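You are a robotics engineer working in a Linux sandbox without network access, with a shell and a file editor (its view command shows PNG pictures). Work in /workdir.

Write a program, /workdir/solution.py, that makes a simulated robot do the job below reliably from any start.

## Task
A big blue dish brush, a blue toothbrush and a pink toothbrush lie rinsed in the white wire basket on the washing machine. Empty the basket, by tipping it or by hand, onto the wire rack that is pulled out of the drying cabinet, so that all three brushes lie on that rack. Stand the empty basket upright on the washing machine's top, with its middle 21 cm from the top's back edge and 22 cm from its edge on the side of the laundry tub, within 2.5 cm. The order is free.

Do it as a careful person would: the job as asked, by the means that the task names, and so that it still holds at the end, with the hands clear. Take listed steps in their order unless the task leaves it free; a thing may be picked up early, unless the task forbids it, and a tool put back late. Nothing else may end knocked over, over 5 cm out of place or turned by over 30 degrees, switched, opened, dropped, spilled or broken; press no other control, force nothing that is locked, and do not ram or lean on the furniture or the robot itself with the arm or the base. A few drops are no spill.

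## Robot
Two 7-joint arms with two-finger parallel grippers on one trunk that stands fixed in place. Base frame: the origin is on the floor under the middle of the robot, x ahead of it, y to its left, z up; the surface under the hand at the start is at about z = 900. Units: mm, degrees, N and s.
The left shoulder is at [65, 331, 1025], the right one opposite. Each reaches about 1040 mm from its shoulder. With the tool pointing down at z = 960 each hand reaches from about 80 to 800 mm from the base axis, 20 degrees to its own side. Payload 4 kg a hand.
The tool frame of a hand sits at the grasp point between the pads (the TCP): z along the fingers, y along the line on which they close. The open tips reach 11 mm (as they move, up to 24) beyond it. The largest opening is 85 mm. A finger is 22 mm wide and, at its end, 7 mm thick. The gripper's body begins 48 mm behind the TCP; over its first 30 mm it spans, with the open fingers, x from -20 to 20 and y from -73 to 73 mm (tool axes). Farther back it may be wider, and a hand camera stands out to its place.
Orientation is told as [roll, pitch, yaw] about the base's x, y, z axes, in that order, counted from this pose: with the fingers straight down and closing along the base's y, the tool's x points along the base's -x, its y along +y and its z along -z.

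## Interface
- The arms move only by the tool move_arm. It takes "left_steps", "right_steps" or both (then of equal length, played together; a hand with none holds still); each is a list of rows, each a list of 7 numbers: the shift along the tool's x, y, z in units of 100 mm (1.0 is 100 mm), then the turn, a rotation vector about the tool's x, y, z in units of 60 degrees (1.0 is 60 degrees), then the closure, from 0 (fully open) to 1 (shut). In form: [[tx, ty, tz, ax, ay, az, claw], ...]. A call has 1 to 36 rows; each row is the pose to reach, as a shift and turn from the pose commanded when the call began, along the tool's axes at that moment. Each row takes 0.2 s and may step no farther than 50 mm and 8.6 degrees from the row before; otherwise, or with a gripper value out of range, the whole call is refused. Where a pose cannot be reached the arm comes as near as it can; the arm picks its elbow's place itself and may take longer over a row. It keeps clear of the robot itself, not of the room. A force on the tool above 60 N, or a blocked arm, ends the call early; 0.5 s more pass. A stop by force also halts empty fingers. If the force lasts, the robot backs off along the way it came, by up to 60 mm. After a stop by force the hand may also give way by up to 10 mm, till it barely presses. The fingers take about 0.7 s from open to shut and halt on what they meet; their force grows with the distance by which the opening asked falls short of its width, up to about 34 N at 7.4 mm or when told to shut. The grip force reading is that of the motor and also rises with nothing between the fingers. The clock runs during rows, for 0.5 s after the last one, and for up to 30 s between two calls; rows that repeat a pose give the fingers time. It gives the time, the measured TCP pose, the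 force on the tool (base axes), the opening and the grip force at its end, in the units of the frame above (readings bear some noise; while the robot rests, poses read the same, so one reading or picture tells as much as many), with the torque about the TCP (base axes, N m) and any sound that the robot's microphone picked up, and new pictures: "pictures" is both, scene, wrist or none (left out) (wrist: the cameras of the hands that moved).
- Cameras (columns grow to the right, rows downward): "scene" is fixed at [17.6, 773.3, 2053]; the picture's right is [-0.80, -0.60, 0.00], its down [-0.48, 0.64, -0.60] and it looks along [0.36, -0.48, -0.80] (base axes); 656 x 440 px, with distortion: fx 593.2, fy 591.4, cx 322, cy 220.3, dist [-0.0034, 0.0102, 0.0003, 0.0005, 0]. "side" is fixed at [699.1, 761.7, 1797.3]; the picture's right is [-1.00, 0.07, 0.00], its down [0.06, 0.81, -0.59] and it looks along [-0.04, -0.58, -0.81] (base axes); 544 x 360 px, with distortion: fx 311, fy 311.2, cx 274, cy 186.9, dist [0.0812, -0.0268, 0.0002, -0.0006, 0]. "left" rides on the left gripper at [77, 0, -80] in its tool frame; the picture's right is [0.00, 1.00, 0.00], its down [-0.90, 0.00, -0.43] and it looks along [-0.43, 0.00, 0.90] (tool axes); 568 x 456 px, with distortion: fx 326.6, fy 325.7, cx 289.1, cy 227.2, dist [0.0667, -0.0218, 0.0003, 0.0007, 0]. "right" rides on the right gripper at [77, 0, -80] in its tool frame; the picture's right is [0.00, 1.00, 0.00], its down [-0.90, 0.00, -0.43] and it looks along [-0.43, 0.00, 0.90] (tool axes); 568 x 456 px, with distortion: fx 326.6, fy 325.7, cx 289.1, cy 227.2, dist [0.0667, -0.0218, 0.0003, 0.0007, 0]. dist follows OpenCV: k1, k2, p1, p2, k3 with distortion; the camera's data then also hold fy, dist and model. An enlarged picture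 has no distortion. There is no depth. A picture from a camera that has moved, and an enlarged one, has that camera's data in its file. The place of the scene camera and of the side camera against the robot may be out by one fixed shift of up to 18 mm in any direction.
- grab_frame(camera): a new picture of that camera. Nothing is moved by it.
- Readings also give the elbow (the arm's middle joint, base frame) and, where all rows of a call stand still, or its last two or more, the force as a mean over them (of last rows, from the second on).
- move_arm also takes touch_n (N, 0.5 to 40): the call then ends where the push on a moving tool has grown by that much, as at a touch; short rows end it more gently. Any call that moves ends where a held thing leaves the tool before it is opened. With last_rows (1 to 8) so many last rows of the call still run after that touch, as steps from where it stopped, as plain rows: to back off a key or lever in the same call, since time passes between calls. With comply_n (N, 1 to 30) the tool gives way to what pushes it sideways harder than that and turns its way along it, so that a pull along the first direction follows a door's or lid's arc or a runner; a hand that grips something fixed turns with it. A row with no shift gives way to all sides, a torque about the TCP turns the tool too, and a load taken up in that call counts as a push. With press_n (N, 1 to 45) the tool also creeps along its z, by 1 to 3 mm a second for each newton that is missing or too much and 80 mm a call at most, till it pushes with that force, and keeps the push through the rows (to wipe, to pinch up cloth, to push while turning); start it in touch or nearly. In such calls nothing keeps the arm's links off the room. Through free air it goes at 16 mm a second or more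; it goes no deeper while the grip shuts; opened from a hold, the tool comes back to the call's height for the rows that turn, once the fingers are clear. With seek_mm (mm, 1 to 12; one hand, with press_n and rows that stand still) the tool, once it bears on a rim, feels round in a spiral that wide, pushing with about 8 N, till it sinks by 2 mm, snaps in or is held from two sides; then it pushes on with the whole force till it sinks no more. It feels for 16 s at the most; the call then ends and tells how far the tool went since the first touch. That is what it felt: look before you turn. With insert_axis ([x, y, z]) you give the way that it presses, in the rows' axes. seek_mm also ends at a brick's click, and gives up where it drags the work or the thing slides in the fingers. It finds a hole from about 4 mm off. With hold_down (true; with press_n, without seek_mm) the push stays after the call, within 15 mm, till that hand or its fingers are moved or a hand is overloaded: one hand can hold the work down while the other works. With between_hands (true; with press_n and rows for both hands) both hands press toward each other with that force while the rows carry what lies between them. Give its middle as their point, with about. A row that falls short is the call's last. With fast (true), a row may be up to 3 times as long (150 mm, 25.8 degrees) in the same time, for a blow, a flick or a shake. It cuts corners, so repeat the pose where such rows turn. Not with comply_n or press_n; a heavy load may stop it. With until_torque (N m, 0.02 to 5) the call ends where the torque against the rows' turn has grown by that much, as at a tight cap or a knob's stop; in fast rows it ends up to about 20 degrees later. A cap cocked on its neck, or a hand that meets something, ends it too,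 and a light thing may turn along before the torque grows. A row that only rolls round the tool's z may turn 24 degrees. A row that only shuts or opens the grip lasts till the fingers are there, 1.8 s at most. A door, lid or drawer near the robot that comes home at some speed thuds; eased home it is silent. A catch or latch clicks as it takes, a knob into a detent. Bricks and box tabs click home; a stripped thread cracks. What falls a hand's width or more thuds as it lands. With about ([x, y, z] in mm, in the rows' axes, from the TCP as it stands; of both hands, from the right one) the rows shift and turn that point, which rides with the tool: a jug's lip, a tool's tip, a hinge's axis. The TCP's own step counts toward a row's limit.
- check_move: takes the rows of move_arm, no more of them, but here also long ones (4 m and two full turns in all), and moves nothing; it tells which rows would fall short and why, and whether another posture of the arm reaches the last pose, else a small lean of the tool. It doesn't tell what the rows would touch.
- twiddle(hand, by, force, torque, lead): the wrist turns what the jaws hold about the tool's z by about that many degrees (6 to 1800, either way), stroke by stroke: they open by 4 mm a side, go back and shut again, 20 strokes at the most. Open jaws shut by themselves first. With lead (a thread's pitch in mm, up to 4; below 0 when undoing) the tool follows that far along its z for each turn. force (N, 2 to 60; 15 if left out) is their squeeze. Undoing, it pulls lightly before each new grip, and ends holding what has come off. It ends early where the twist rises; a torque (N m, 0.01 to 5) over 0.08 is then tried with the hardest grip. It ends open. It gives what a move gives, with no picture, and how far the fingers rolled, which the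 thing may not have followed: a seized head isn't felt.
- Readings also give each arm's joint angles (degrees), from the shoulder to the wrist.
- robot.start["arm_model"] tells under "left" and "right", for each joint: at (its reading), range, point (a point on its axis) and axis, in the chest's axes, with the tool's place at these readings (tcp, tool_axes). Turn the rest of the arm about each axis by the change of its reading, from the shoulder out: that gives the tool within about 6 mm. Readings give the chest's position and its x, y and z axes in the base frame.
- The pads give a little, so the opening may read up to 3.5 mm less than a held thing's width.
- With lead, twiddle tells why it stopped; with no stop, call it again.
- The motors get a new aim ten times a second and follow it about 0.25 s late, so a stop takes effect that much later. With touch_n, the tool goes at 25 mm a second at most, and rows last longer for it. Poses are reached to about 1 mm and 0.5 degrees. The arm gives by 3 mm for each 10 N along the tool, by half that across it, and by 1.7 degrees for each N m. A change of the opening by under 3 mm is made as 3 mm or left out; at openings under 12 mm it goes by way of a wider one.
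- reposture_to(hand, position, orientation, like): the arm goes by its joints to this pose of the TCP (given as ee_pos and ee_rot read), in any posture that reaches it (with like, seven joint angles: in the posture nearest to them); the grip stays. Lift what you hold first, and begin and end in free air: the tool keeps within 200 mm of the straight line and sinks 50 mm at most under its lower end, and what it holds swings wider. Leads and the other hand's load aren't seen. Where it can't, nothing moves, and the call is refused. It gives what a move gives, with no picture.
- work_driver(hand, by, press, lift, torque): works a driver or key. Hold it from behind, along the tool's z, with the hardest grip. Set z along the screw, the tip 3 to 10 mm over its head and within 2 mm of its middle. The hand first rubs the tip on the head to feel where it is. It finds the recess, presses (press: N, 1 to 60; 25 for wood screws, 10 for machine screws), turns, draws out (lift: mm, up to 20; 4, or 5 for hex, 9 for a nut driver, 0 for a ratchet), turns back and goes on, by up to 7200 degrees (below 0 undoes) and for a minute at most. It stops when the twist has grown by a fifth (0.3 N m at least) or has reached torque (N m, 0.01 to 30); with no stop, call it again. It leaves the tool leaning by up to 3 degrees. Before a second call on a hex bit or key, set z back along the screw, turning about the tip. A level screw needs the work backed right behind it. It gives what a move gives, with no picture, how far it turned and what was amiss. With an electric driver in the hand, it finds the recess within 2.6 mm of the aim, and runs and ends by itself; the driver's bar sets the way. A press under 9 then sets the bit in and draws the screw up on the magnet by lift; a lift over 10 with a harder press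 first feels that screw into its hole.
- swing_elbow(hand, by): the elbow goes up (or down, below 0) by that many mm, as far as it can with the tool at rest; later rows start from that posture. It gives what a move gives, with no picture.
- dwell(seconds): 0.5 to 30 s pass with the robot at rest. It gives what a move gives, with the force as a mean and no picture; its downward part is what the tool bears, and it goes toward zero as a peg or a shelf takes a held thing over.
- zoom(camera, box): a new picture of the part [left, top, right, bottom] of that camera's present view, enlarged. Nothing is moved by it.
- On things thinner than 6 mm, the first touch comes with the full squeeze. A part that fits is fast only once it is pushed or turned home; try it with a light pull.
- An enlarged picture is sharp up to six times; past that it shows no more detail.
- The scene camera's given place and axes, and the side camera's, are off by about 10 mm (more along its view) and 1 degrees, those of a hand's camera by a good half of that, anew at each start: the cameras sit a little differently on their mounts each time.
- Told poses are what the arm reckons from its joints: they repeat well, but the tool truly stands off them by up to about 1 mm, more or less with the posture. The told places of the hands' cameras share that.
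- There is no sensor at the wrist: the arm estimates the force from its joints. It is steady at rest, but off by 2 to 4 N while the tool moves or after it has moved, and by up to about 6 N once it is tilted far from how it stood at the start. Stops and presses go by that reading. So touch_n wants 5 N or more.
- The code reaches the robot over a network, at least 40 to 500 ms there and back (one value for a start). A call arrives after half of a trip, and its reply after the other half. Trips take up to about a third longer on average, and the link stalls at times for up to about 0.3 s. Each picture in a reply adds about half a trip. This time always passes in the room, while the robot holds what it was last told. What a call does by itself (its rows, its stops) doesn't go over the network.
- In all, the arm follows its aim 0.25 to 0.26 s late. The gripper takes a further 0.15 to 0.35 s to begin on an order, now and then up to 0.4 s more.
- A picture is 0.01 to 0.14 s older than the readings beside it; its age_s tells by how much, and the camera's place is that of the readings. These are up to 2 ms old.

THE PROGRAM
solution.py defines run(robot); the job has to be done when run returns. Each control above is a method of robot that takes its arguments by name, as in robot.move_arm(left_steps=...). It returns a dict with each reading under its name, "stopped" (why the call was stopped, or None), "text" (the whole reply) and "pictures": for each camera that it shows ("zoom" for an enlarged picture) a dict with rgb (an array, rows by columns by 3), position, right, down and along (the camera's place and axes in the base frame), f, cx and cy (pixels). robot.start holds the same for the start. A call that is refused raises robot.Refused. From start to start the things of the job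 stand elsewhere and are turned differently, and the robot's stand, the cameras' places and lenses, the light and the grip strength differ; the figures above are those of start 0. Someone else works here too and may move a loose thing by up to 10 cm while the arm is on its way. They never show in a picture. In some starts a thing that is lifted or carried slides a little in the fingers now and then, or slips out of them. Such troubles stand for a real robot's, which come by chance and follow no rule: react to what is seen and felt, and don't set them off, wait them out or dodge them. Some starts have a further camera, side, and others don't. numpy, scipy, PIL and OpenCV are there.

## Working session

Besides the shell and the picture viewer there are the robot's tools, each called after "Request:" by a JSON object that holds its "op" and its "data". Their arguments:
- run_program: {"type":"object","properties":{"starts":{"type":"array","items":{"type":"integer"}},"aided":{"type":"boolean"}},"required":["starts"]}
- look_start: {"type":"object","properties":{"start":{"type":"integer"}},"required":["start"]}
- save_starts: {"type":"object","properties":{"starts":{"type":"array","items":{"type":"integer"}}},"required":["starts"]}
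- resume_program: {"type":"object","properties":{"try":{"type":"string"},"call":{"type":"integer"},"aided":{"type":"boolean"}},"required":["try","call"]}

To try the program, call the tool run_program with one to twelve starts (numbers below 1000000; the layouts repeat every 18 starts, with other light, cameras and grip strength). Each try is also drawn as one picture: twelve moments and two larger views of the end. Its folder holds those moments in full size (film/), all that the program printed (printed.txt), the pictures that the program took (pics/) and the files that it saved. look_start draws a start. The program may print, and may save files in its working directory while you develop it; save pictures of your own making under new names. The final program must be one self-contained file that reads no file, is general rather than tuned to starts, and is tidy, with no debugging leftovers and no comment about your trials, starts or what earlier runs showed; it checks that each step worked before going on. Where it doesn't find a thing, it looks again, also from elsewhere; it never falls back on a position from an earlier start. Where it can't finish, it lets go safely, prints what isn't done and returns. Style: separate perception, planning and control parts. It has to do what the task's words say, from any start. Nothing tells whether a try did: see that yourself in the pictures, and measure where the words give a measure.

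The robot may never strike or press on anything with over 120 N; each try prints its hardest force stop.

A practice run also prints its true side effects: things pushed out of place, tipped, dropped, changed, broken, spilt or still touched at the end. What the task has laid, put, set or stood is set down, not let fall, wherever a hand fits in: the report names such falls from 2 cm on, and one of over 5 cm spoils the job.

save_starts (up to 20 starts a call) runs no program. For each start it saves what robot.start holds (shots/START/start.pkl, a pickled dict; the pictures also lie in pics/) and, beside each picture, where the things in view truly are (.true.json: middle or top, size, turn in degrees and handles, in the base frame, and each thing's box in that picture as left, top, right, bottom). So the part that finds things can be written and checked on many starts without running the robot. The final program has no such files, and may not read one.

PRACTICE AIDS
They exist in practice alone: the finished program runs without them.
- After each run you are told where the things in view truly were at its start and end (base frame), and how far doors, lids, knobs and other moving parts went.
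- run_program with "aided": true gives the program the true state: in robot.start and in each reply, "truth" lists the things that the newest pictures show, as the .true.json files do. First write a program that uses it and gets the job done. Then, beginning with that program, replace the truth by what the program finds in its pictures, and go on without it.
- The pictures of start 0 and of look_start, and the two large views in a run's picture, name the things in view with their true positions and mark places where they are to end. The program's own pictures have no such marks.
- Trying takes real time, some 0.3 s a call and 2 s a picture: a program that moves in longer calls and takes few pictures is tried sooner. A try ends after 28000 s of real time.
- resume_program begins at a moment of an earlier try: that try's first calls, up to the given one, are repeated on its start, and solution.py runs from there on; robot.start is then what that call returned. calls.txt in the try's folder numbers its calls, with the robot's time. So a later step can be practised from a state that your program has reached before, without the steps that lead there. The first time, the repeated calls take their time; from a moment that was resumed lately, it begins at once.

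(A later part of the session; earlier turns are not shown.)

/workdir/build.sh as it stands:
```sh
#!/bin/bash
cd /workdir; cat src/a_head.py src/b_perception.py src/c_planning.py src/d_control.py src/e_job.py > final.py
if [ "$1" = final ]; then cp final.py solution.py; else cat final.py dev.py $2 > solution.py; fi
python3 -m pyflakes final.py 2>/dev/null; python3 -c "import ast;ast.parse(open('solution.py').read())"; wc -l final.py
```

```bash
cd /workdir; cat src/e_job.py; cat dev.py; cat brief.py
```

```text
# ======================================================================================
# The job
# ======================================================================================

BRUSH_TRIES = 14
BASKET_TRIES = 6
ROUNDS = 3
GOAL_TOLERANCE = 10.0
HOVER = 55.0
LIGHT_PRESS = 1.0
BASKET_OPENING = 42.0
BASKET_LIFT = 14.0
SEARCH_BORDER = 130.0


class Job:
    """The steps of the job, each with its check."""

    def __init__(self, robot):
        self.arm, self.scene = Arm(robot), Scene()
        self.plan = Planner(self.scene, self.arm.shoulder)
        self.troubles = (Trouble, robot.Refused)
        self.offset = NO_OFFSET
        self.taken_from = None
        self.failed = []
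        self.basket_stood = False

    # Looking

    def look(self, pose=None):
        """A view from where the hand is, or from a pose with the fingers wide open."""
        if pose is not None:
            self.arm.move(self.plan.route(self.arm.pose, pose), FULL_OPENING)
            if not self.scene.on_rack_side(pose.at):
                self.arm.restore_posture()
        return View(self.arm.picture(), self.arm.opening, self.offset)

    def survey(self):
        """Make room, find the furniture, and measure on the rack how the camera sits."""
        self.arm.reposture("right", PARK_POSE, PARK_JOINTS)
        scene, around = self.scene, Frame(800, 300, WASHER_HEIGHT, 0)
        for pose in SURVEY_POSES:
            self.arm.reposture("left", pose, SURVEY_JOINTS)
            first = self.look()
            washer = find_outline([first], WASHER, around, 200, np.arange(-12, 13), 0.1, 0.6, True)
            if washer:
                break
        else:
            raise Missing("the washing machine was not found")
        scene.washer, views = washer.frame, []
        for pose in self.plan.rack_survey():
            views.append(self.look(pose))
            rack = len(views) >= 3 and find_outline(views, RACK, scene.washer.child(RACK_NEAR),
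                                                    120, np.arange(-6, 7), 3, 0.7, True)
            if rack:
                break
        else:
            raise Missing("the rack was not found")
        scene.rack, self.offset, first.offset = rack.frame, rack.offset, rack.offset
        scene.washer = refine([first], WASHER, scene.washer, 0.1).frame

    def measure_washer(self):
        """Fit the washer's edges anew, from near enough to set the basket by them."""
        views = []
        for pose in self.plan.washer_overviews():
            views.append(self.look(pose))
            fit = len(views) >= 2 and find_outline(views, WASHER, self.scene.washer, 30,
                                                   np.arange(-2, 3), 0.1, 0.65)
            if fit:
                self.scene.washer = fit.frame
                return
        raise Trouble("the edges of the washing machine were not found")

    def track_basket(self, view, around, span, turns):
        fit = find_outline([view], BASKET, replace(around, z=self.scene.washer.z), span,
                           np.arange(-turns, turns + 1, 2), 3, 0.6)
        if fit:
            self.scene.basket = replace(fit.frame, z=self.scene.washer.z)
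        return fit is not None

    def find_basket(self):
        """Find the basket where it stands now; gives a view down into it."""
        scene = self.scene
        for pose in ([None] if scene.basket else []) + self.plan.washer_overviews():
            if pose is None or self.track_basket(self.look(pose), scene.washer, 260, 90):
                for _ in range(2):
                    before = scene.basket
                    view = self.look(self.plan.view_over(before.at))
                    if not self.track_basket(view, before, 130, 24):
                        break
                    if scene.basket_is_at(before, 35):
                        return view
        raise Missing("the basket was not found")

    def brushes_on_washer(self, view):
        scene = self.scene
        floor = scene.washer.child(UP * BASKET_FLOOR)
        found = find_brushes(view, floor, WASHER_HALF + SEARCH_BORDER)
        return {brush: lying if scene.in_basket(lying.frame.at)
                else Lying(brush, replace(lying.frame, z=scene.washer.z))
                for brush, lying in found.items()
                if scene.in_basket(lying.frame.at) or scene.washer.margin(lying.frame.at, WASHER_HALF) > 0}

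    def check_rack(self, expected):
        """See which brushes lie on the rack, looking on till the expected ones are found."""
        scene, found = self.scene, {}
        for pose in self.plan.rack_overviews():
            seen = find_brushes(self.look(pose), scene.rack, RACK_HALF + SEARCH_BORDER)
            found = {brush: lying for brush, lying in seen.items()
                     if scene.rack.margin(lying.frame.at, RACK_HALF) > -60} | found
            if all(brush in found for brush in expected):
                break
        scene.on_rack = found

    def find_loose_brushes(self, wanted):
        """The brushes in the first view from above that shows a wanted one."""
        found = self.brushes_on_washer(self.find_basket())
        if found.keys() & wanted:
            return found
        self.check_rack(BRUSHES)
        for brush in self.scene.on_rack.keys() & wanted:
            return self.scene.on_rack
        for pose in self.plan.washer_overviews():
            found = self.brushes_on_washer(self.look(pose))
            for brush in found.keys() & wanted:
                near = self.brushes_on_washer(self.look(self.plan.view_over(found[brush].frame.at)))
                return found | near
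        return {}

    # The brushes

    def come_down(self, plan, opening):
        """Bring the hand down to just over a brush, looking on the way; gives the plan corrected."""
        arm, lying, name = self.arm, plan.lying, plan.lying.brush.name
        arm.move(self.plan.route(arm.pose, plan.pose), opening)
        for height in (arm.pose.at[2] - plan.pose.at[2] - 60, HOVER):
            if arm.feel(self.plan.line(arm.pose, plan.pose.shifted(UP * max(height, HOVER)))):
                self.failed.append(plan.pose)
                raise Trouble(f"the hand met something on its way down to the {name}")
            error = sideways_error(self.look(), lying)
            if error is None:
                raise Trouble(f"the {name} is no longer where it was seen")
        frame = lying.frame.child([0, error, 0])
        pose = plan.pose.shifted(frame.at - lying.frame.at)
        self.failed.append(pose)
        arm.move([pose.shifted(UP * (HOVER - 10))])
        return replace(plan, lying=Lying(lying.brush, frame), pose=pose)

    def draw_off_wall(self, drag):
        """Draw a brush toward the basket's middle, from behind it or bearing lightly on its back."""
        arm = self.arm
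        drag = self.come_down(drag, 0)
        on_its_back = arm.touch_down(drag.pose, drag.lying.brush.top + 4) > 3
        start = arm.pose.shifted(UP * (-LIGHT_PRESS if on_its_back else 2))
        arm.move(in_steps(arm.pose, [start] + [pose.shifted(start.at) for pose in drag.path], 5, 2))

    def take(self, grip):
        """Shut the fingers on a brush; gives the grip as it was made."""
        grip = self.come_down(grip, grip.opening)
        arm, pose, name = self.arm, grip.pose, grip.lying.brush.name
        above = arm.touch_down(pose)
        if above > 4:
            raise Trouble(f"the fingers touched {above:.0f} mm too high at the {name}")
        arm.move([arm.pose.shifted(-UP * LIGHT_PRESS)])
        arm.grasp(0.35 * grip.lying.brush.width, 1.5 * grip.lying.brush.width, name)
        self.failed.clear()
        self.taken_from = pose
        return grip

    def put_down(self, pose):
        """Carry what is held to a pose, lower it till it bears, and let go."""
        arm = self.arm
        arm.move(self.plan.carry_route(arm.pose, pose))
        if arm.touch_down(pose) > 15:
            raise Trouble("the brush met something well above its place")
        arm.set_fingers(arm.opening + 14)
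        self.taken_from = None

    def move_brush(self, grip):
        brush = grip.lying.brush
        self.scene.on_rack.pop(brush, None)
        self.put_down(self.plan.laying_pose(self.take(grip)))
        self.check_rack([brush, *self.scene.on_rack])

    def move_brushes(self):
        scene = self.scene
        for _ in range(BRUSH_TRIES):
            wanted = [brush for brush in BRUSHES if not scene.is_laid(brush)]
            if not wanted:
                return
            try:
                brushes = self.find_loose_brushes(wanted)
                if any(map(scene.is_laid, wanted)):
                    continue
                step = self.plan.next_step(brushes, wanted, self.failed)
                if isinstance(step, Grip):
                    self.move_brush(step)
                elif isinstance(step, Drag):
                    self.draw_off_wall(step)
                elif not scene.basket_is_at(scene.working_place, 25):
                    self.find_basket()
                    self.carry_basket(scene.working_place)
                else:
                    print("No further brush was found in the hand's reach.")
                    return
            except self.troubles as trouble:
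                print(f"Trying again: {trouble}.")
                self.recover()

    # The basket

    def carry_basket(self, place):
        arm, scene = self.arm, self.scene
        seen = scene.basket
        pose = self.plan.basket_grip(seen)
        arm.move(self.plan.route(arm.pose, pose), BASKET_OPENING)
        arm.move(self.plan.line(arm.pose, pose.shifted(UP * 60)))
        if not self.track_basket(self.look(), seen, 130, 24):
            raise Trouble("the basket didn't show from above its rim")
        if not scene.basket_is_at(seen, 8) or abs(scene.basket.yaw - seen.yaw) > 4:
            raise Trouble("the basket is no longer where it was seen")
        if arm.feel(self.plan.line(arm.pose, pose)):
            raise Trouble("the hand met something on its way down to the rim")
        arm.grasp(1.5, 14, "basket's rim")
        goal, lift = self.plan.basket_grip(place), UP * BASKET_LIFT
        arm.move(in_steps(arm.pose, [pose.shifted(lift)], 7)
                 + in_steps(pose.shifted(lift), [goal.shifted(lift)], 15, 4))
        arm.touch_down(goal)
        arm.set_fingers(BASKET_OPENING)
        scene.basket = place

    def stand_basket(self):
        scene, measured = self.scene, False
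        for tries_left in range(BASKET_TRIES, -1, -1):
            try:
                if not measured:
                    self.measure_washer()
                    measured = True
                self.find_basket()
                self.basket_stood = scene.basket_is_at(scene.goal, GOAL_TOLERANCE)
                if self.basket_stood or not tries_left:
                    return
                self.carry_basket(scene.goal)
            except self.troubles as trouble:
                print(f"Trying again: {trouble}.")
                self.recover()

    # Getting clear

    def let_go(self):
        """Set down what the hand still holds, and open it."""
        arm = self.arm
        if arm.holds and self.taken_from:
            self.put_down(self.taken_from)
        elif arm.holds:
            arm.touch_down(arm.pose.shifted(-UP * BASKET_LIFT))
            arm.set_fingers(BASKET_OPENING)
        self.taken_from = None

    def recover(self):
        """Bring the hand up empty after a trouble."""
        try:
            self.let_go()
            self.arm.move(self.plan.line(self.arm.pose, self.plan.raised(self.arm.pose)))
        except self.troubles as trouble:
            print(f"Getting clear: {trouble}.")

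    def undone(self):
        left = [f"the {brush.name} is not on the rack" for brush in BRUSHES
                if not self.scene.is_laid(brush)]
        return left + ([] if self.basket_stood else ["the basket is not at its place"])

    def do(self):
        self.survey()
        for _ in range(ROUNDS):
            self.move_brushes()
            self.stand_basket()
            laid = list(self.scene.on_rack)
            self.check_rack(laid)
            if all(map(self.scene.is_laid, laid)):
                break


def run(robot):
    job = Job(robot)
    try:
        job.do()
    except (Missing, *job.troubles) as trouble:
        print(f"Giving up: {trouble}.")
        if job.scene.washer:
            job.recover()
    undone = job.undone()
    print("Not done: " + "; ".join(undone) + "." if undone else "Done.")


# ---- development logging (not part of the final program) ----
import pickle as _pk, time as _tm, traceback as _tb
_LOG = open("dev.txt", "w"); _VIEWS = []
def _say(*a): print(*a, file=_LOG, flush=True)
def _r(v, n=1): return np.round(np.asarray(v, float), n).tolist()
class _Spy:
    def __init__(s, r): s._r = r; s.start = r.start; s.Refused = r.Refused; s.n = 0; s.last = r.start
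    def __getattr__(s, name):
        def call(**kw):
            s.n += 1
            try: out = getattr(s._r, name)(**kw)
            except s.Refused as e:
                _say(s.n, name, "REFUSED", e); raise
            if name == "grab_frame":
                _VIEWS.append(dict(n=s.n, pic=out["pictures"]["left"], width=s.last["left_width"], truth=out.get("truth")))
                _say(s.n, "picture", len(_VIEWS) - 1)
            else:
                s.last = out
                _say(s.n, name[:4], len(kw.get("left_steps", [])), "T" if "touch_n" in kw else "", "t", out["clock"], out["left_ee_pos"], out["left_ee_rot"], "w", out["left_width"], "F", out["left_ft_force"], "q", _r(out["left_joint angles"], 0), (out["stopped"] or "")[:60])
            return out
        return call
def _wrap(owner, name, show):
    get = (lambda: owner[name]) if isinstance(owner, dict) else (lambda: getattr(owner, name))
    f = get()
    def g(*a, **k):
        t = _tm.process_time(); out = f(*a, **k); _say("   ", name, show(out, *a), f"({_tm.process_time() - t:.1f}s)"); return out
    owner.__setitem__(name, g) if isinstance(owner, dict) else setattr(owner, name, g)
_fr = lambda f: f"{_r(f.at)} {f.yaw:.1f}"
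_wrap(globals(), "find_outline", lambda o, v, ol, *a: ("B" if ol is BASKET else "R" if ol is RACK else "W") + (" None" if o is None else f" {_fr(o.frame)} s{o.support:.2f} v{o.visible:.2f} {_r(o.offset)}"))
_wrap(globals(), "find_brushes", lambda o, *a: " | ".join(f"{b.name[:4]} {_fr(l.frame)}" for b, l in o.items()))
_wrap(globals(), "sideways_error", lambda o, *a: o)
_wrap(Planner, "grip", lambda o, *a: o and f"{o.lying.brush.name} {_r(o.pose.at)} z{_r(o.pose.axes[:, 2], 2)} face {o.pose.facing:.0f} merit {o.merit:.1f}")
_wrap(Planner, "drag", lambda o, *a: o and f"{o.lying.brush.name} {_r(o.pose.at)} z{_r(o.pose.axes[:, 2], 2)} way {_r(o.path[-1].at)} z{_r(o.path[-1].axes[:, 2], 2)}")
_wrap(Planner, "laying_pose", lambda o, *a: f"{_r(o.at)} z{_r(o.axes[:, 2], 2)}")
_print = print
def print(*a, **k):
    _print(*a, **k)
    if "file" not in k: _print("PRINT", *a, file=_LOG, flush=True)
_run = run
def run(robot):
    try: _run(_Spy(robot))
    finally: _pk.dump(_VIEWS, open("views.pkl", "wb"))
import sys,re
for run in sys.argv[1:]:
    print('==',run); pic=''; B=None
    for l in open(f'runs/{run}/dev.txt'):
        l=l.rstrip()
        if 'picture' in l: pic='p'+l.split()[-1]
        l=re.sub(r' \(\d+\.\ds\)$','',l); l=re.sub(r' q \[[^]]*\]','',l)
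        if 'find_outline B [' in l:
            v=[float(x) for x in re.findall(r'-?\d+\.\d+',l)[:5]]
            if B is None or abs(v[0]-B[0])+abs(v[1]-B[1])>5 or v[4]<.75: print('  ',pic,'basket',v)
            B=v
        elif 'find_outline' in l:
            if 'None' in l: print('  ',pic,l.strip())
        elif 'find_brushes' in l: print('  ',pic,re.sub(r'(\d)\.\d',r'\1',l.strip()[13:]))
        elif re.match(r'\s+(grip|drag)',l) and 'None' not in l: print('    ',l.strip().replace(' toothbrush',''))
        elif 'PRINT' in l or 'REFUSED' in l or ('stopped' in l and ('force on the tool changed' not in l)): print(l[:170])
```

```bash
cd /workdir; ./build.sh dev
```

```text
1323 final.py
```

Request:
{"op": "run_program", "data": {"starts": [45,46,52,53]}}

```text
start 45: the program ran to its end; ended at 239 s after 96 calls; force stops 0; side effects: none; picture: runs/024_start45/film.png
truly, at the start (base frame, mm): dish brush middle [652.0, 261.0, 876.0], turned 0.0 degrees; top of the middle drying rack top [420.0, -235.0, 900.0], turned -90.0 degrees; toothbrush middle [622.0, 196.0, 864.0], turned 0.0 degrees; toothbrush middle [692.0, 221.0, 864.0], turned 0.0 degrees; freezer basket middle [652.0, 226.0, 935.0], turned -90.0 degrees; washing machine top top [775.0, 350.0, 850.0], turned -90.0 degrees; middle drying rack middle [420.0, -235.0, 896.0], slid to 360.0 (shut 0.0, open 360.0); washing machine program dial middle [486.0, 355.0, 776.0], turned to 0.0 degrees (shut 0.0, open 315.0); washing machine start button middle [494.0, 95.0, 760.0], slid to -0.0 (shut 0.0, open 2.0); washing machine power button middle [494.0, 200.0, 760.0], slid to -0.0 (shut 0.0, open 2.0); washing machine soap drawer middle [577.0, 535.0, 770.0], slid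 to 0.0 (shut 0.0, open 200.0)
truly, at the end (base frame, mm): dish brush middle [253.0, -162.0, 920.0], turned -89.0 degrees; top of the middle drying rack top [420.0, -235.0, 900.0], turned -90.0 degrees; toothbrush middle [325.0, -197.0, 908.0], turned -89.0 degrees; toothbrush middle [379.0, -198.0, 908.0], turned -92.0 degrees; freezer basket middle [828.0, 429.0, 935.0], turned -90.0 degrees; washing machine top top [775.0, 350.0, 850.0], turned -90.0 degrees; middle drying rack middle [420.0, -235.0, 896.0], slid to 360.0 (shut 0.0, open 360.0)
truly, parts that move: middle drying rack slides from 0 (shut) to 360 (open) mm: 360 at the start, 360 to 360 on the way, 360 at the end; washing machine program dial turns from 0 (shut) to 315 (open) degrees: 0 at the start, 0 to 0 on the way, 0 at the end; washing machine start button slides from 0 (shut) to 2 (open) mm: -0 at the start, -0 to -0 on the way, -0 at the end; washing machine power button slides from 0 (shut) to 2 (open) mm: -0 at the start, -0 to -0 on the way, -0 at the end; washing machine soap drawer slides from 0 (shut) to 200 (open) mm: 0 at the start, 0 to 0 on the way, 0 at the end; drying cabinet door turns from 0 (shut) to 86 (open) degrees: 86 at the start, 86 to 86 on the way, 86 at the end; top drying rack slides from 0 (shut) to 360 (open) mm: 0 at the start, 0 to 0 on the way, 0 at the end; cold tap turns from 0 (shut) to 85 (open) degrees: 0 at the start, 0 to 0 on the way, 0 at the end
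Trying again: the blue toothbrush is no longer where it was seen.
Done.

start 46: the program ran to its end; ended at 270 s after 107 calls; force stops 0; side effects: none; picture: runs/024_start46/film.png
truly, at the start (base frame, mm): dish brush middle [739.0, 200.0, 876.0], turned 0.0 degrees; top of the middle drying rack top [420.0, -235.0, 900.0], turned -90.0 degrees; toothbrush middle [709.0, 135.0, 864.0], turned 0.0 degrees; toothbrush middle [779.0, 160.0, 864.0], turned 0.0 degrees; freezer basket middle [739.0, 165.0, 935.0], turned -90.0 degrees; washing machine top top [775.0, 350.0, 850.0], turned -90.0 degrees; middle drying rack middle [420.0, -235.0, 896.0], slid to 360.0 (shut 0.0, open 360.0); washing machine program dial middle [486.0, 355.0, 776.0], turned to 0.0 degrees (shut 0.0, open 315.0); washing machine power button middle [494.0, 200.0, 760.0], slid to -0.0 (shut 0.0, open 2.0); washing machine start button middle [494.0, 95.0, 760.0], slid to -0.0 (shut 0.0, open 2.0)
truly, at the end (base frame, mm): dish brush middle [249.0, -167.0, 920.0], turned -89.0 degrees; top of the middle drying rack top [420.0, -235.0, 900.0], turned -90.0 degrees; toothbrush middle [316.0, -200.0, 908.0], turned -92.0 degrees; toothbrush middle [372.0, -198.0, 908.0], turned -90.0 degrees; freezer basket middle [837.0, 427.0, 935.0], turned -90.0 degrees; washing machine top top [775.0, 350.0, 850.0], turned -90.0 degrees; middle drying rack middle [420.0, -235.0, 896.0], slid to 360.0 (shut 0.0, open 360.0)
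truly, parts that move: middle drying rack slides from 0 (shut) to 360 (open) mm: 360 at the start, 360 to 360 on the way, 360 at the end; washing machine program dial turns from 0 (shut) to 315 (open) degrees: 0 at the start, 0 to 0 on the way, 0 at the end; washing machine power button slides from 0 (shut) to 2 (open) mm: -0 at the start, -0 to -0 on the way, -0 at the end; washing machine start button slides from 0 (shut) to 2 (open) mm: -0 at the start, -0 to -0 on the way, -0 at the end; drying cabinet door turns from 0 (shut) to 86 (open) degrees: 86 at the start, 86 to 86 on the way, 86 at the end; washing machine soap drawer slides from 0 (shut) to 200 (open) mm: 0 at the start, 0 to 0 on the way, 0 at the end; top drying rack slides from 0 (shut) to 360 (open) mm: 0 at the start, 0 to 0 on the way, 0 at the end; cold tap turns from 0 (shut) to 85 (open) degrees: 0 at the start, 0 to 0 on the way, 0 at the end
Trying again: the pink toothbrush is no longer where it was seen.
Done.

start 52: the program ran to its end; ended at 287 s after 119 calls; force stops 0; side effects: none; picture: runs/024_start52/film.png
truly, at the start (base frame, mm): dish brush middle [701.0, 220.0, 876.0], turned 0.0 degrees; top of the middle drying rack top [470.0, -235.0, 900.0], turned -90.0 degrees; toothbrush middle [671.0, 155.0, 864.0], turned 0.0 degrees; toothbrush middle [741.0, 180.0, 864.0], turned 0.0 degrees; freezer basket middle [701.0, 185.0, 935.0], turned -90.0 degrees; washing machine top top [825.0, 350.0, 850.0], turned -90.0 degrees; middle drying rack middle [470.0, -235.0, 896.0], slid to 360.0 (shut 0.0, open 360.0); washing machine power button middle [544.0, 200.0, 760.0], slid to -0.0 (shut 0.0, open 2.0); washing machine program dial middle [536.0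, 355.0, 776.0], turned to 0.0 degrees (shut 0.0, open 315.0); washing machine start button middle [544.0, 95.0, 760.0], slid to -0.0 (shut 0.0, open 2.0); top drying rack middle [830.0, -235.0, 1296.0], slid to 0.0 (shut 0.0, open 360.0)
truly, at the end (base frame, mm): dish brush middle [299.0, -165.0, 920.0], turned -90.0 degrees; top of the middle drying rack top [470.0, -235.0, 900.0], turned -90.0 degrees; toothbrush middle [369.0, -196.0, 908.0], turned -90.0 degrees; toothbrush middle [425.0, -196.0, 908.0], turned -92.0 degrees; freezer basket middle [888.0, 427.0, 935.0], turned -90.0 degrees; washing machine top top [825.0, 350.0, 850.0], turned -90.0 degrees; middle drying rack middle [470.0, -235.0, 896.0], slid to 360.0 (shut 0.0, open 360.0)
truly, parts that move: middle drying rack slides from 0 (shut) to 360 (open) mm: 360 at the start, 360 to 360 on the way, 360 at the end; washing machine power button slides from 0 (shut) to 2 (open) mm: -0 at the start, -0 to -0 on the way, -0 at the end; washing machine program dial turns from 0 (shut) to 315 (open) degrees: 0 at the start, 0 to 0 on the way, 0 at the end; washing machine start button slides from 0 (shut) to 2 (open) mm: -0 at the start, -0 to -0 on the way, -0 at the end; top drying rack slides from 0 (shut) to 360 (open) mm: 0 at the start, 0 to 0 on the way, 0 at the end; drying cabinet door turns from 0 (shut) to 86 (open) degrees: 86 at the start, 86 to 86 on the way, 86 at the end; washing machine soap drawer slides from 0 (shut) to 200 (open) mm: 0 at the start, 0 to 0 on the way, 0 at the end
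Trying again: the dish brush is no longer where it was seen.
Done.

start 53: the program ran to its end; ended at 226 s after 95 calls; force stops 0; side effects: none; picture: runs/024_start53/film.png
truly, at the start (base frame, mm): dish brush middle [673.0, 376.0, 876.0], turned 0.0 degrees; top of the middle drying rack top [420.0, -235.0, 900.0], turned -90.0 degrees; toothbrush middle [643.0, 311.0, 864.0], turned 0.0 degrees; toothbrush middle [713.0, 336.0, 864.0], turned 0.0 degrees; freezer basket middle [673.0, 341.0, 935.0], turned -90.0 degrees; washing machine top top [775.0, 350.0, 850.0], turned -90.0 degrees; middle drying rack middle [420.0, -235.0, 896.0], slid to 360.0 (shut 0.0, open 360.0); washing machine start button middle [494.0, 95.0, 760.0], slid to -0.0 (shut 0.0, open 2.0); washing machine power button middle [494.0, 200.0, 760.0], slid to -0.0 (shut 0.0, open 2.0); washing machine program dial middle [486.0, 355.0, 776.0], turned to 0.0 degrees (shut 0.0, open 315.0)
truly, at the end (base frame, mm): dish brush middle [247.0, -166.0, 920.0], turned -92.0 degrees; top of the middle drying rack top [420.0, -235.0, 900.0], turned -90.0 degrees; toothbrush middle [320.0, -198.0, 908.0], turned -90.0 degrees; toothbrush middle [374.0, -198.0, 908.0], turned -90.0 degrees; freezer basket middle [837.0, 427.0, 935.0], turned -90.0 degrees; washing machine top top [775.0, 350.0, 850.0], turned -90.0 degrees; middle drying rack middle [420.0, -235.0, 896.0], slid to 360.0 (shut 0.0, open 360.0)
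truly, parts that move: middle drying rack slides from 0 (shut) to 360 (open) mm: 360 at the start, 360 to 360 on the way, 360 at the end; washing machine start button slides from 0 (shut) to 2 (open) mm: -0 at the start, -0 to -0 on the way, -0 at the end; washing machine power button slides from 0 (shut) to 2 (open) mm: -0 at the start, -0 to -0 on the way, -0 at the end; washing machine program dial turns from 0 (shut) to 315 (open) degrees: 0 at the start, 0 to 0 on the way, 0 at the end; drying cabinet door turns from 0 (shut) to 86 (open) degrees: 86 at the start, 86 to 86 on the way, 86 at the end; washing machine soap drawer slides from 0 (shut) to 200 (open) mm: 0 at the start, 0 to 0 on the way, 0 at the end
Trying again: the dish brush is no longer where it was seen.
Done.
```

```bash
cd /workdir; for s in 45 46 52 53; do echo == $s; grep -n "repo" runs/024_start$s/dev.txt | cut -c1-220; done; python3 brief.py 024_start45 024_start52
```

```text
== 45
1:1 repo 0  t 2.8 [413.8, 352.2, 1139.5] [0.0, 0.0, 0.0] w 85.1 F [-0.1, -0.8, -0.1] q [63.0, 20.0, 95.0, 85.0, -20.0, 96.0, -150.0] 
2:2 repo 0  t 11.3 [430.0, 300.0, 1200.2] [0.1, 50.1, -180.0] w 85.1 F [2.2, -1.3, 0.1] q [-10.0, -26.0, -10.0, 116.0, -5.0, 39.0, 1.0] 
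113:82 repo 0  t 209.8 [592.7, 224.8, 1149.9] [0.1, 24.7, -179.9] w 85.1 F [3.0, -0.7, -0.6] q [16.0, 14.0, 2.0, 76.0, 6.0, 66.0, -15.0] 
== 46
1:1 repo 0  t 2.8 [357.8, 288.1, 1153.2] [0.0, 0.0, -0.2] w 85.3 F [0.1, 0.5, -0.2] q [78.0, -8.0, 62.0, 90.0, 7.0, 94.0, 164.0] 
2:2 repo 0  t 11.8 [429.8, 299.4, 1200.2] [-0.2, 50.0, 180.0] w 85.3 F [1.6, -2.5, 0.8] q [-10.0, -26.0, -11.0, 116.0, -4.0, 39.0, 0.0] 
144:104 repo 0  t 263.5 [711.2, 426.7, 1147.7] [-0.1, 24.8, 179.7] w 85.3 F [0.2, -0.5, -2.6] q [0.0, 32.0, 24.0, 51.0, -20.0, 76.0, 19.0] 
== 52
1:1 repo 0  t 3.0 [396.7, 232.1, 1104.8] [0.0, -0.2, 0.0] w 85.1 F [0.6, 0.1, 0.1] q [-44.0, 24.0, -88.0, 89.0, 24.0, 90.0, 136.0] 
2:2 repo 0  t 10.7 [429.9, 300.1, 1200.2] [-0.3, 50.0, 179.6] w 85.1 F [0.9, -2.2, 1.8] q [-11.0, -26.0, -11.0, 116.0, -6.0, 39.0, 2.0] 
30:21 repo 0  t 57.9 [640.4, 188.0, 1150.2] [0.1, 24.9, 179.9] w 85.1 F [0.3, -0.8, 2.1] q [20.0, 22.0, 5.0, 65.0, 5.0, 69.0, -17.0] 
133:94 repo 0  t 235.2 [640.2, 185.8, 1151.7] [0.2, 24.9, -180.0] w 85.1 F [0.3, -1.0, 1.3] q [25.0, 22.0, 13.0, 65.0, 1.0, 69.0, -14.0] 
== 53
1:1 repo 0  t 3.0 [334.7, 315.0, 1193.4] [0.0, 0.1, 0.0] w 85.2 F [1.0, 0.4, -1.1] q [48.0, -7.0, 38.0, 85.0, 5.0, 101.0, 171.0] 
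2:2 repo 0  t 12.2 [430.0, 300.4, 1200.3] [-0.6, 49.9, 179.4] w 85.2 F [-0.2, 1.2, -5.1] q [-11.0, -26.0, -11.0, 116.0, -6.0, 40.0, 2.0] 
== 024_start45
   p4 basket [652.2, 226.8, 851.6, -0.0, 0.93]
   p5 dish [652, 260, 856] 0 | pink [590, 197, 856] 0 | blue [660, 221, 856] 0
     grip dish brush [657.8, 260.2, 881.0] z[-0.0, 0.1, -0.99] face 0 merit 8.3
   p8 dish [251, -161, 900] -90
   p9 pink [590, 197, 856] -0 | blue [661, 221, 856] 0
     grip pink [580.7, 198.6, 880.4] z[-0.0, -0.05, -1.0] face -0 merit 7.4
   p12 dish [252, -161, 900] -90 | pink [325, -167, 900] -90
   p13 blue [661, 217, 856] 1
     grip blue [671.8, 217.6, 879.3] z[0.0, 0.0, -1.0] face 2 merit 9.8
PRINT Trying again: the blue toothbrush is no longer where it was seen.
   p16 blue [704, 245, 856] 12
     grip blue [714.4, 248.1, 879.3] z[0.0, 0.0, -1.0] face 13 merit 9.7
   p19 dish [253, -161, 900] -90 | pink [325, -167, 900] -89 | blue [380, -168, 900] -93
   p22 basket [653.2, 218.5, 851.8, 0.2, 0.95]
   p24 basket [828.5, 430.0, 851.0, -0.2, 0.97]
   p25 dish [253, -162, 900] -90 | pink [326, -167, 900] -91 | blue [381, -168, 900] -92
PRINT Done.
== 024_start52
   p4 basket [701.7, 186.6, 851.0, 0.2, 0.88]
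   p5 dish [700, 220, 856] 0 | pink [638, 156, 856] 0 | blue [709, 181, 856] 0
     grip dish brush [705.7, 219.6, 881.0] z[-0.0, 0.1, -0.99] face 0 merit 8.3
PRINT Trying again: the dish brush is no longer where it was seen.
   p8 dish [651, 248, 856] 2 | pink [639, 157, 856] 0 | blue [709, 181, 856] 1
     grip pink [629.9, 157.9, 880.4] z[0.0, -0.05, -1.0] face 1 merit 7.4
   p11 pink [369, -165, 899] -89
   p12 dish [651, 244, 856] 2 | blue [710, 177, 856] 1
     grip blue [720.5, 177.9, 879.4] z[0.0, 0.0, -1.0] face 1 merit 9.8
   p15 pink [369, -164, 899] -89 | blue [426, -164, 899] -92
   p16 dish [650, 245, 856] 2
     drag dish brush [659.4, 244.6, 881.6] z[0.07, 0.31, -0.95] way [2.2, -46.7, -0.6] z[0.08, 0.07, -0.99]
   p19 dish [654, 193, 856] 2
     grip dish brush [659.2, 193.3, 878.6] z[0.0, 0.0, -1.0] face 3 merit 9.8
   p22 dish [298, -164, 899] -90 | pink [370, -165, 899] -89 | blue [426, -164, 899] -93
   p27 basket [875.3, 431.7, 850.0, 0.1, 0.97]
   p29 basket [887.1, 428.9, 850.3, 0.2, 0.94]
   p30 dish [298, -164, 899] -90 | pink [370, -165, 899] -90 | blue [426, -165, 899] -93
PRINT Done.
```

View /workdir/runs/024_start52/film.png

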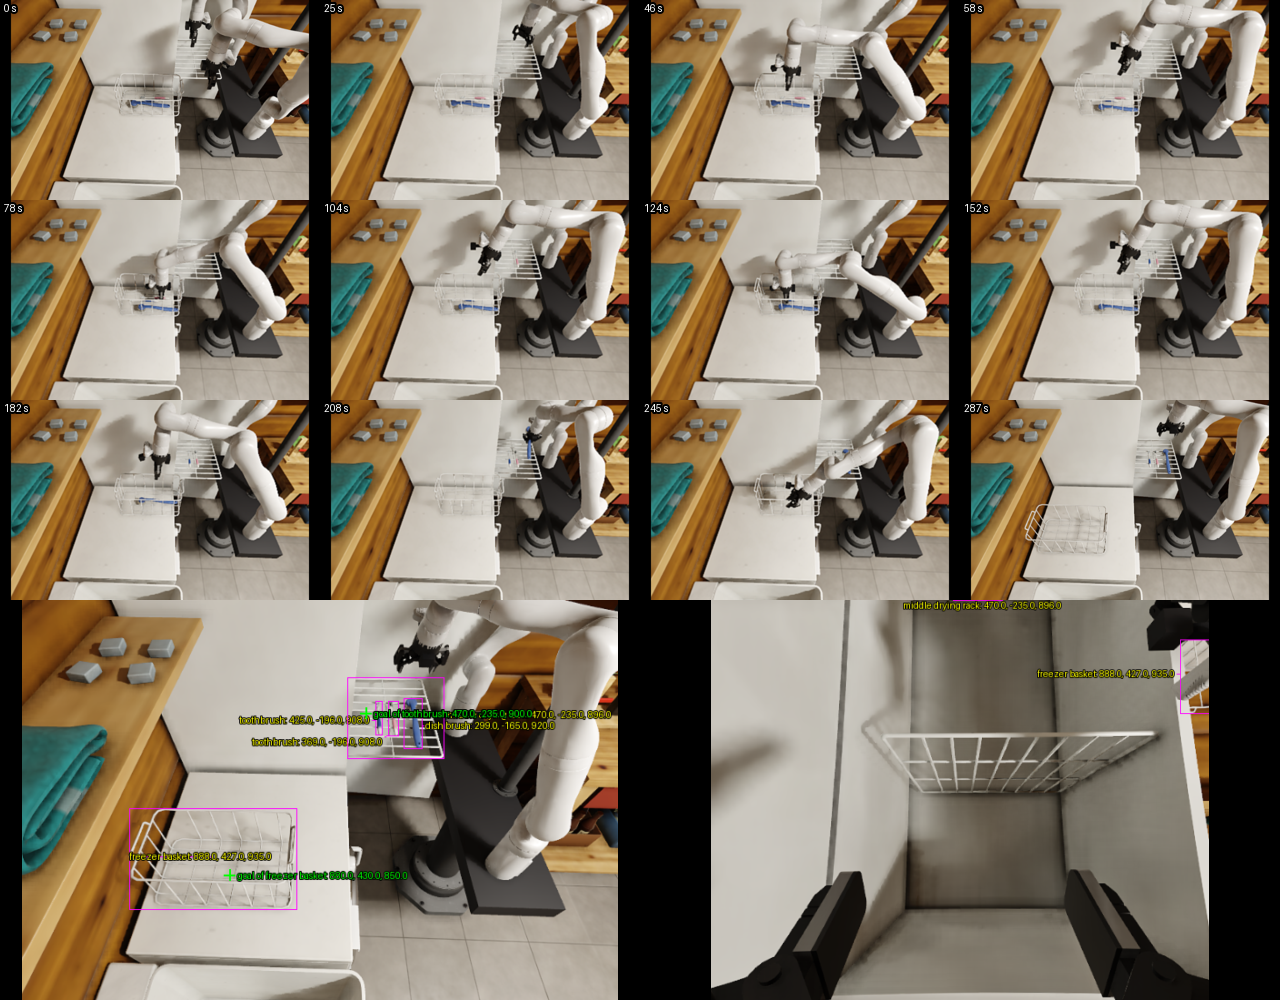

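```bash
cd /workdir; ls runs/024_start52 runs/017_start24; awk 'length>100' final.py | wc -l; awk 'length>100 {print FILENAME": "FNR": "length}' src/*.py; python3 -m pyflakes final.py; python3 -m pycodestyle --version; python3 -m flake8 --version; python3 -m vulture --version; grep -h PRINT runs/017_start*/dev.txt | sort | uniq -c | sort -rn | head -30
```

```text
runs/017_start24:
calls.txt
dev.txt
film
film.png
pics
printed.txt
solution.py
views.pkl

runs/024_start52:
calls.txt
dev.txt
film
film.png
pics
printed.txt
solution.py
views.pkl
20
src/a_head.py: 155: 103
src/b_perception.py: 220: 106
src/b_perception.py: 236: 101
src/b_perception.py: 269: 101
src/c_planning.py: 87: 104
src/c_planning.py: 159: 102
src/c_planning.py: 170: 103
src/c_planning.py: 197: 104
src/c_planning.py: 205: 104
src/c_planning.py: 213: 102
src/c_planning.py: 262: 108
src/c_planning.py: 270: 104
src/c_planning.py: 280: 102
src/c_planning.py: 289: 101
src/d_control.py: 58: 103
src/d_control.py: 72: 104
src/d_control.py: 73: 105
src/e_job.py: 104: 107
src/e_job.py: 135: 101
src/e_job.py: 152: 101
     60 PRINT Trying again: the basket was not found.
      8 PRINT Done.
      6 PRINT Trying again: what the hand held has left the fingers.
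      3 PRINT Not done: the basket is not at its place.
      2 PRINT Trying again: the pink toothbrush is no longer where it was seen.
      2 PRINT Trying again: the hand fell short by 189 mm and 13 degrees.
      2 PRINT Giving up: the hand fell short by 815 mm and 90 degrees.
      2 PRINT Getting clear: the hand fell short by 68 mm and 0 degrees.
      1 PRINT Trying again: the hand fell short by 406 mm and 13 degrees.
      1 PRINT Trying again: the hand fell short by 402 mm and 13 degrees.
      1 PRINT Trying again: the hand fell short by 398 mm and 14 degrees.
      1 PRINT Trying again: the hand fell short by 395 mm and 14 degrees.
      1 PRINT Trying again: the hand fell short by 393 mm and 14 degrees.
      1 PRINT Trying again: the hand fell short by 388 mm and 14 degrees.
      1 PRINT Trying again: the hand fell short by 30 mm and 0 degrees.
      1 PRINT Trying again: the hand fell short by 205 mm and 13 degrees.
      1 PRINT Trying again: the hand fell short by 204 mm and 13 degrees.
      1 PRINT Trying again: the hand fell short by 200 mm and 13 degrees.
      1 PRINT Trying again: the hand fell short by 198 mm and 13 degrees.
      1 PRINT Trying again: the hand fell short by 194 mm and 13 degrees.
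      1 PRINT Trying again: the hand fell short by 193 mm and 13 degrees.
      1 PRINT Trying again: the hand fell short by 184 mm and 13 degrees.
      1 PRINT Trying again: the hand fell short by 183 mm and 13 degrees.
      1 PRINT Trying again: the hand fell short by 179 mm and 13 degrees.
      1 PRINT Trying again: the hand fell short by 178 mm and 13 degrees.
      1 PRINT Trying again: the fingers shut to 0 mm at the blue toothbrush.
      1 PRINT Not done: the pink toothbrush is not on the rack; the blue toothbrush is not on the rack; the basket is not at its place.
      1 PRINT Giving up: the hand fell short by 787 mm and 90 degrees.
      1 PRINT Getting clear: the hand fell short by 95 mm and 1 degrees.
      1 PRINT Getting clear: the hand fell short by 90 mm and 0 degrees.
python3.13: No module named pyflakes
python3.13: No module named pycodestyle
python3.13: No module named flake8
python3.13: No module named vulture
```

```bash
cd /workdir; for s in 24 25 28 30 31; do echo == $s; grep -B2 -A1 "has left the fingers" runs/017_start$s/dev.txt | cut -c1-230; done
```

```text
== 24
    laying_pose [321.3, -205.4, 925.8] z[-0.05, -0.0, -1.0] (0.1s)
43 move 27  t 117.3 [642.3, 325.9, 1043.5] [2.9, 0.1, -179.5] w 0.0 F [-1.0, 2.1, -0.6] q [-2.0, 40.0, -1.0, 50.0, -2.0, 90.0, 0.0] stopped in row 5 (left hand): the held thing left the tool; 
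PRINT Trying again: what the hand held has left the fingers.
44 move 2  t 118.3 [642.3, 326.0, 1110.4] [2.9, 0.6, -179.4] w 0.0 F [-0.3, 1.4, 0.4] q [-2.0, 40.0, -1.0, 36.0, -2.0, 103.0, -0.0] 
== 25
24 move 30  t 71.5 [244.3, -170.0, 1010.1] [-6.0, 5.2, 89.6] w 12.4 F [-0.4, 0.9, -2.3] q [56.0, 30.0, -27.0, 77.0, 19.0, 70.0, 5.0] 
25 move 2 T t 71.9 [244.4, -169.2, 1010.3] [-6.0, 5.2, 89.6] w 0.0 F [-0.4, 0.8, -2.4] q [56.0, 30.0, -27.0, 77.0, 19.0, 70.0, 6.0] stopped in row 1 (left hand): the held thing left the tool; 
PRINT Trying again: what the hand held has left the fingers.
26 move 1  t 72.7 [244.4, -169.1, 1010.3] [-6.0, 5.1, 89.6] w 0.0 F [-0.5, 1.0, -2.4] q [56.0, 30.0, -27.0, 77.0, 19.0, 70.0, 6.0] 
== 28
    laying_pose [246.5, -172.3, 927.7] z[0.1, -0.09, -0.99] (0.1s)
24 move 28  t 79.3 [743.5, 196.5, 1044.2] [-3.9, 14.3, -179.5] w 0.0 F [-0.6, 0.5, -0.1] q [15.0, 48.0, 2.0, 34.0, 6.0, 84.0, -14.0] stopped in row 5 (left hand): the held thing left the tool; 
PRINT Trying again: what the hand held has left the fingers.
25 move 2  t 80.7 [743.1, 196.6, 1110.0] [-2.4, 20.0, -179.1] w 0.0 F [-1.5, 0.3, 0.0] q [15.0, 44.0, 2.0, 33.0, 6.0, 84.0, -15.0] 
== 30
    laying_pose [245.0, -222.0, 926.2] z[0.1, -0.0, -0.99] (0.1s)
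24 move 28  t 70.9 [678.0, 351.1, 1023.8] [-6.0, 0.0, -179.9] w 0.0 F [-0.2, -1.1, 1.4] q [4.0, 46.0, 9.0, 41.0, -1.0, 93.0, 2.0] stopped in row 4 (left hand): the held thing left the tool; 
PRINT Trying again: what the hand held has left the fingers.
25 move 3  t 72.5 [677.8, 350.9, 1110.3] [-6.1, 5.0, -179.8] w 0.0 F [0.4, -0.4, 1.1] q [4.0, 43.0, 9.0, 31.0, -1.0, 101.0, 2.0] 
== 31
    laying_pose [369.9, -176.7, 924.7] z[0.0, 0.0, -1.0] (0.1s)
62 move 27  t 170.9 [667.7, 370.3, 1053.2] [0.0, -0.2, -177.8] w 0.0 F [-0.2, -0.6, -1.5] q [-7.0, 46.0, -9.0, 37.0, 6.0, 98.0, -1.0] stopped in row 5 (left hand): the held thing left the tool; 
PRINT Trying again: what the hand held has left the fingers.
63 move 2  t 172.1 [668.1, 370.2, 1109.2] [0.0, 4.1, -177.8] w 0.0 F [1.9, 0.6, -2.4] q [-6.0, 43.0, -9.0, 32.0, 6.0, 101.0, -1.0] 
```

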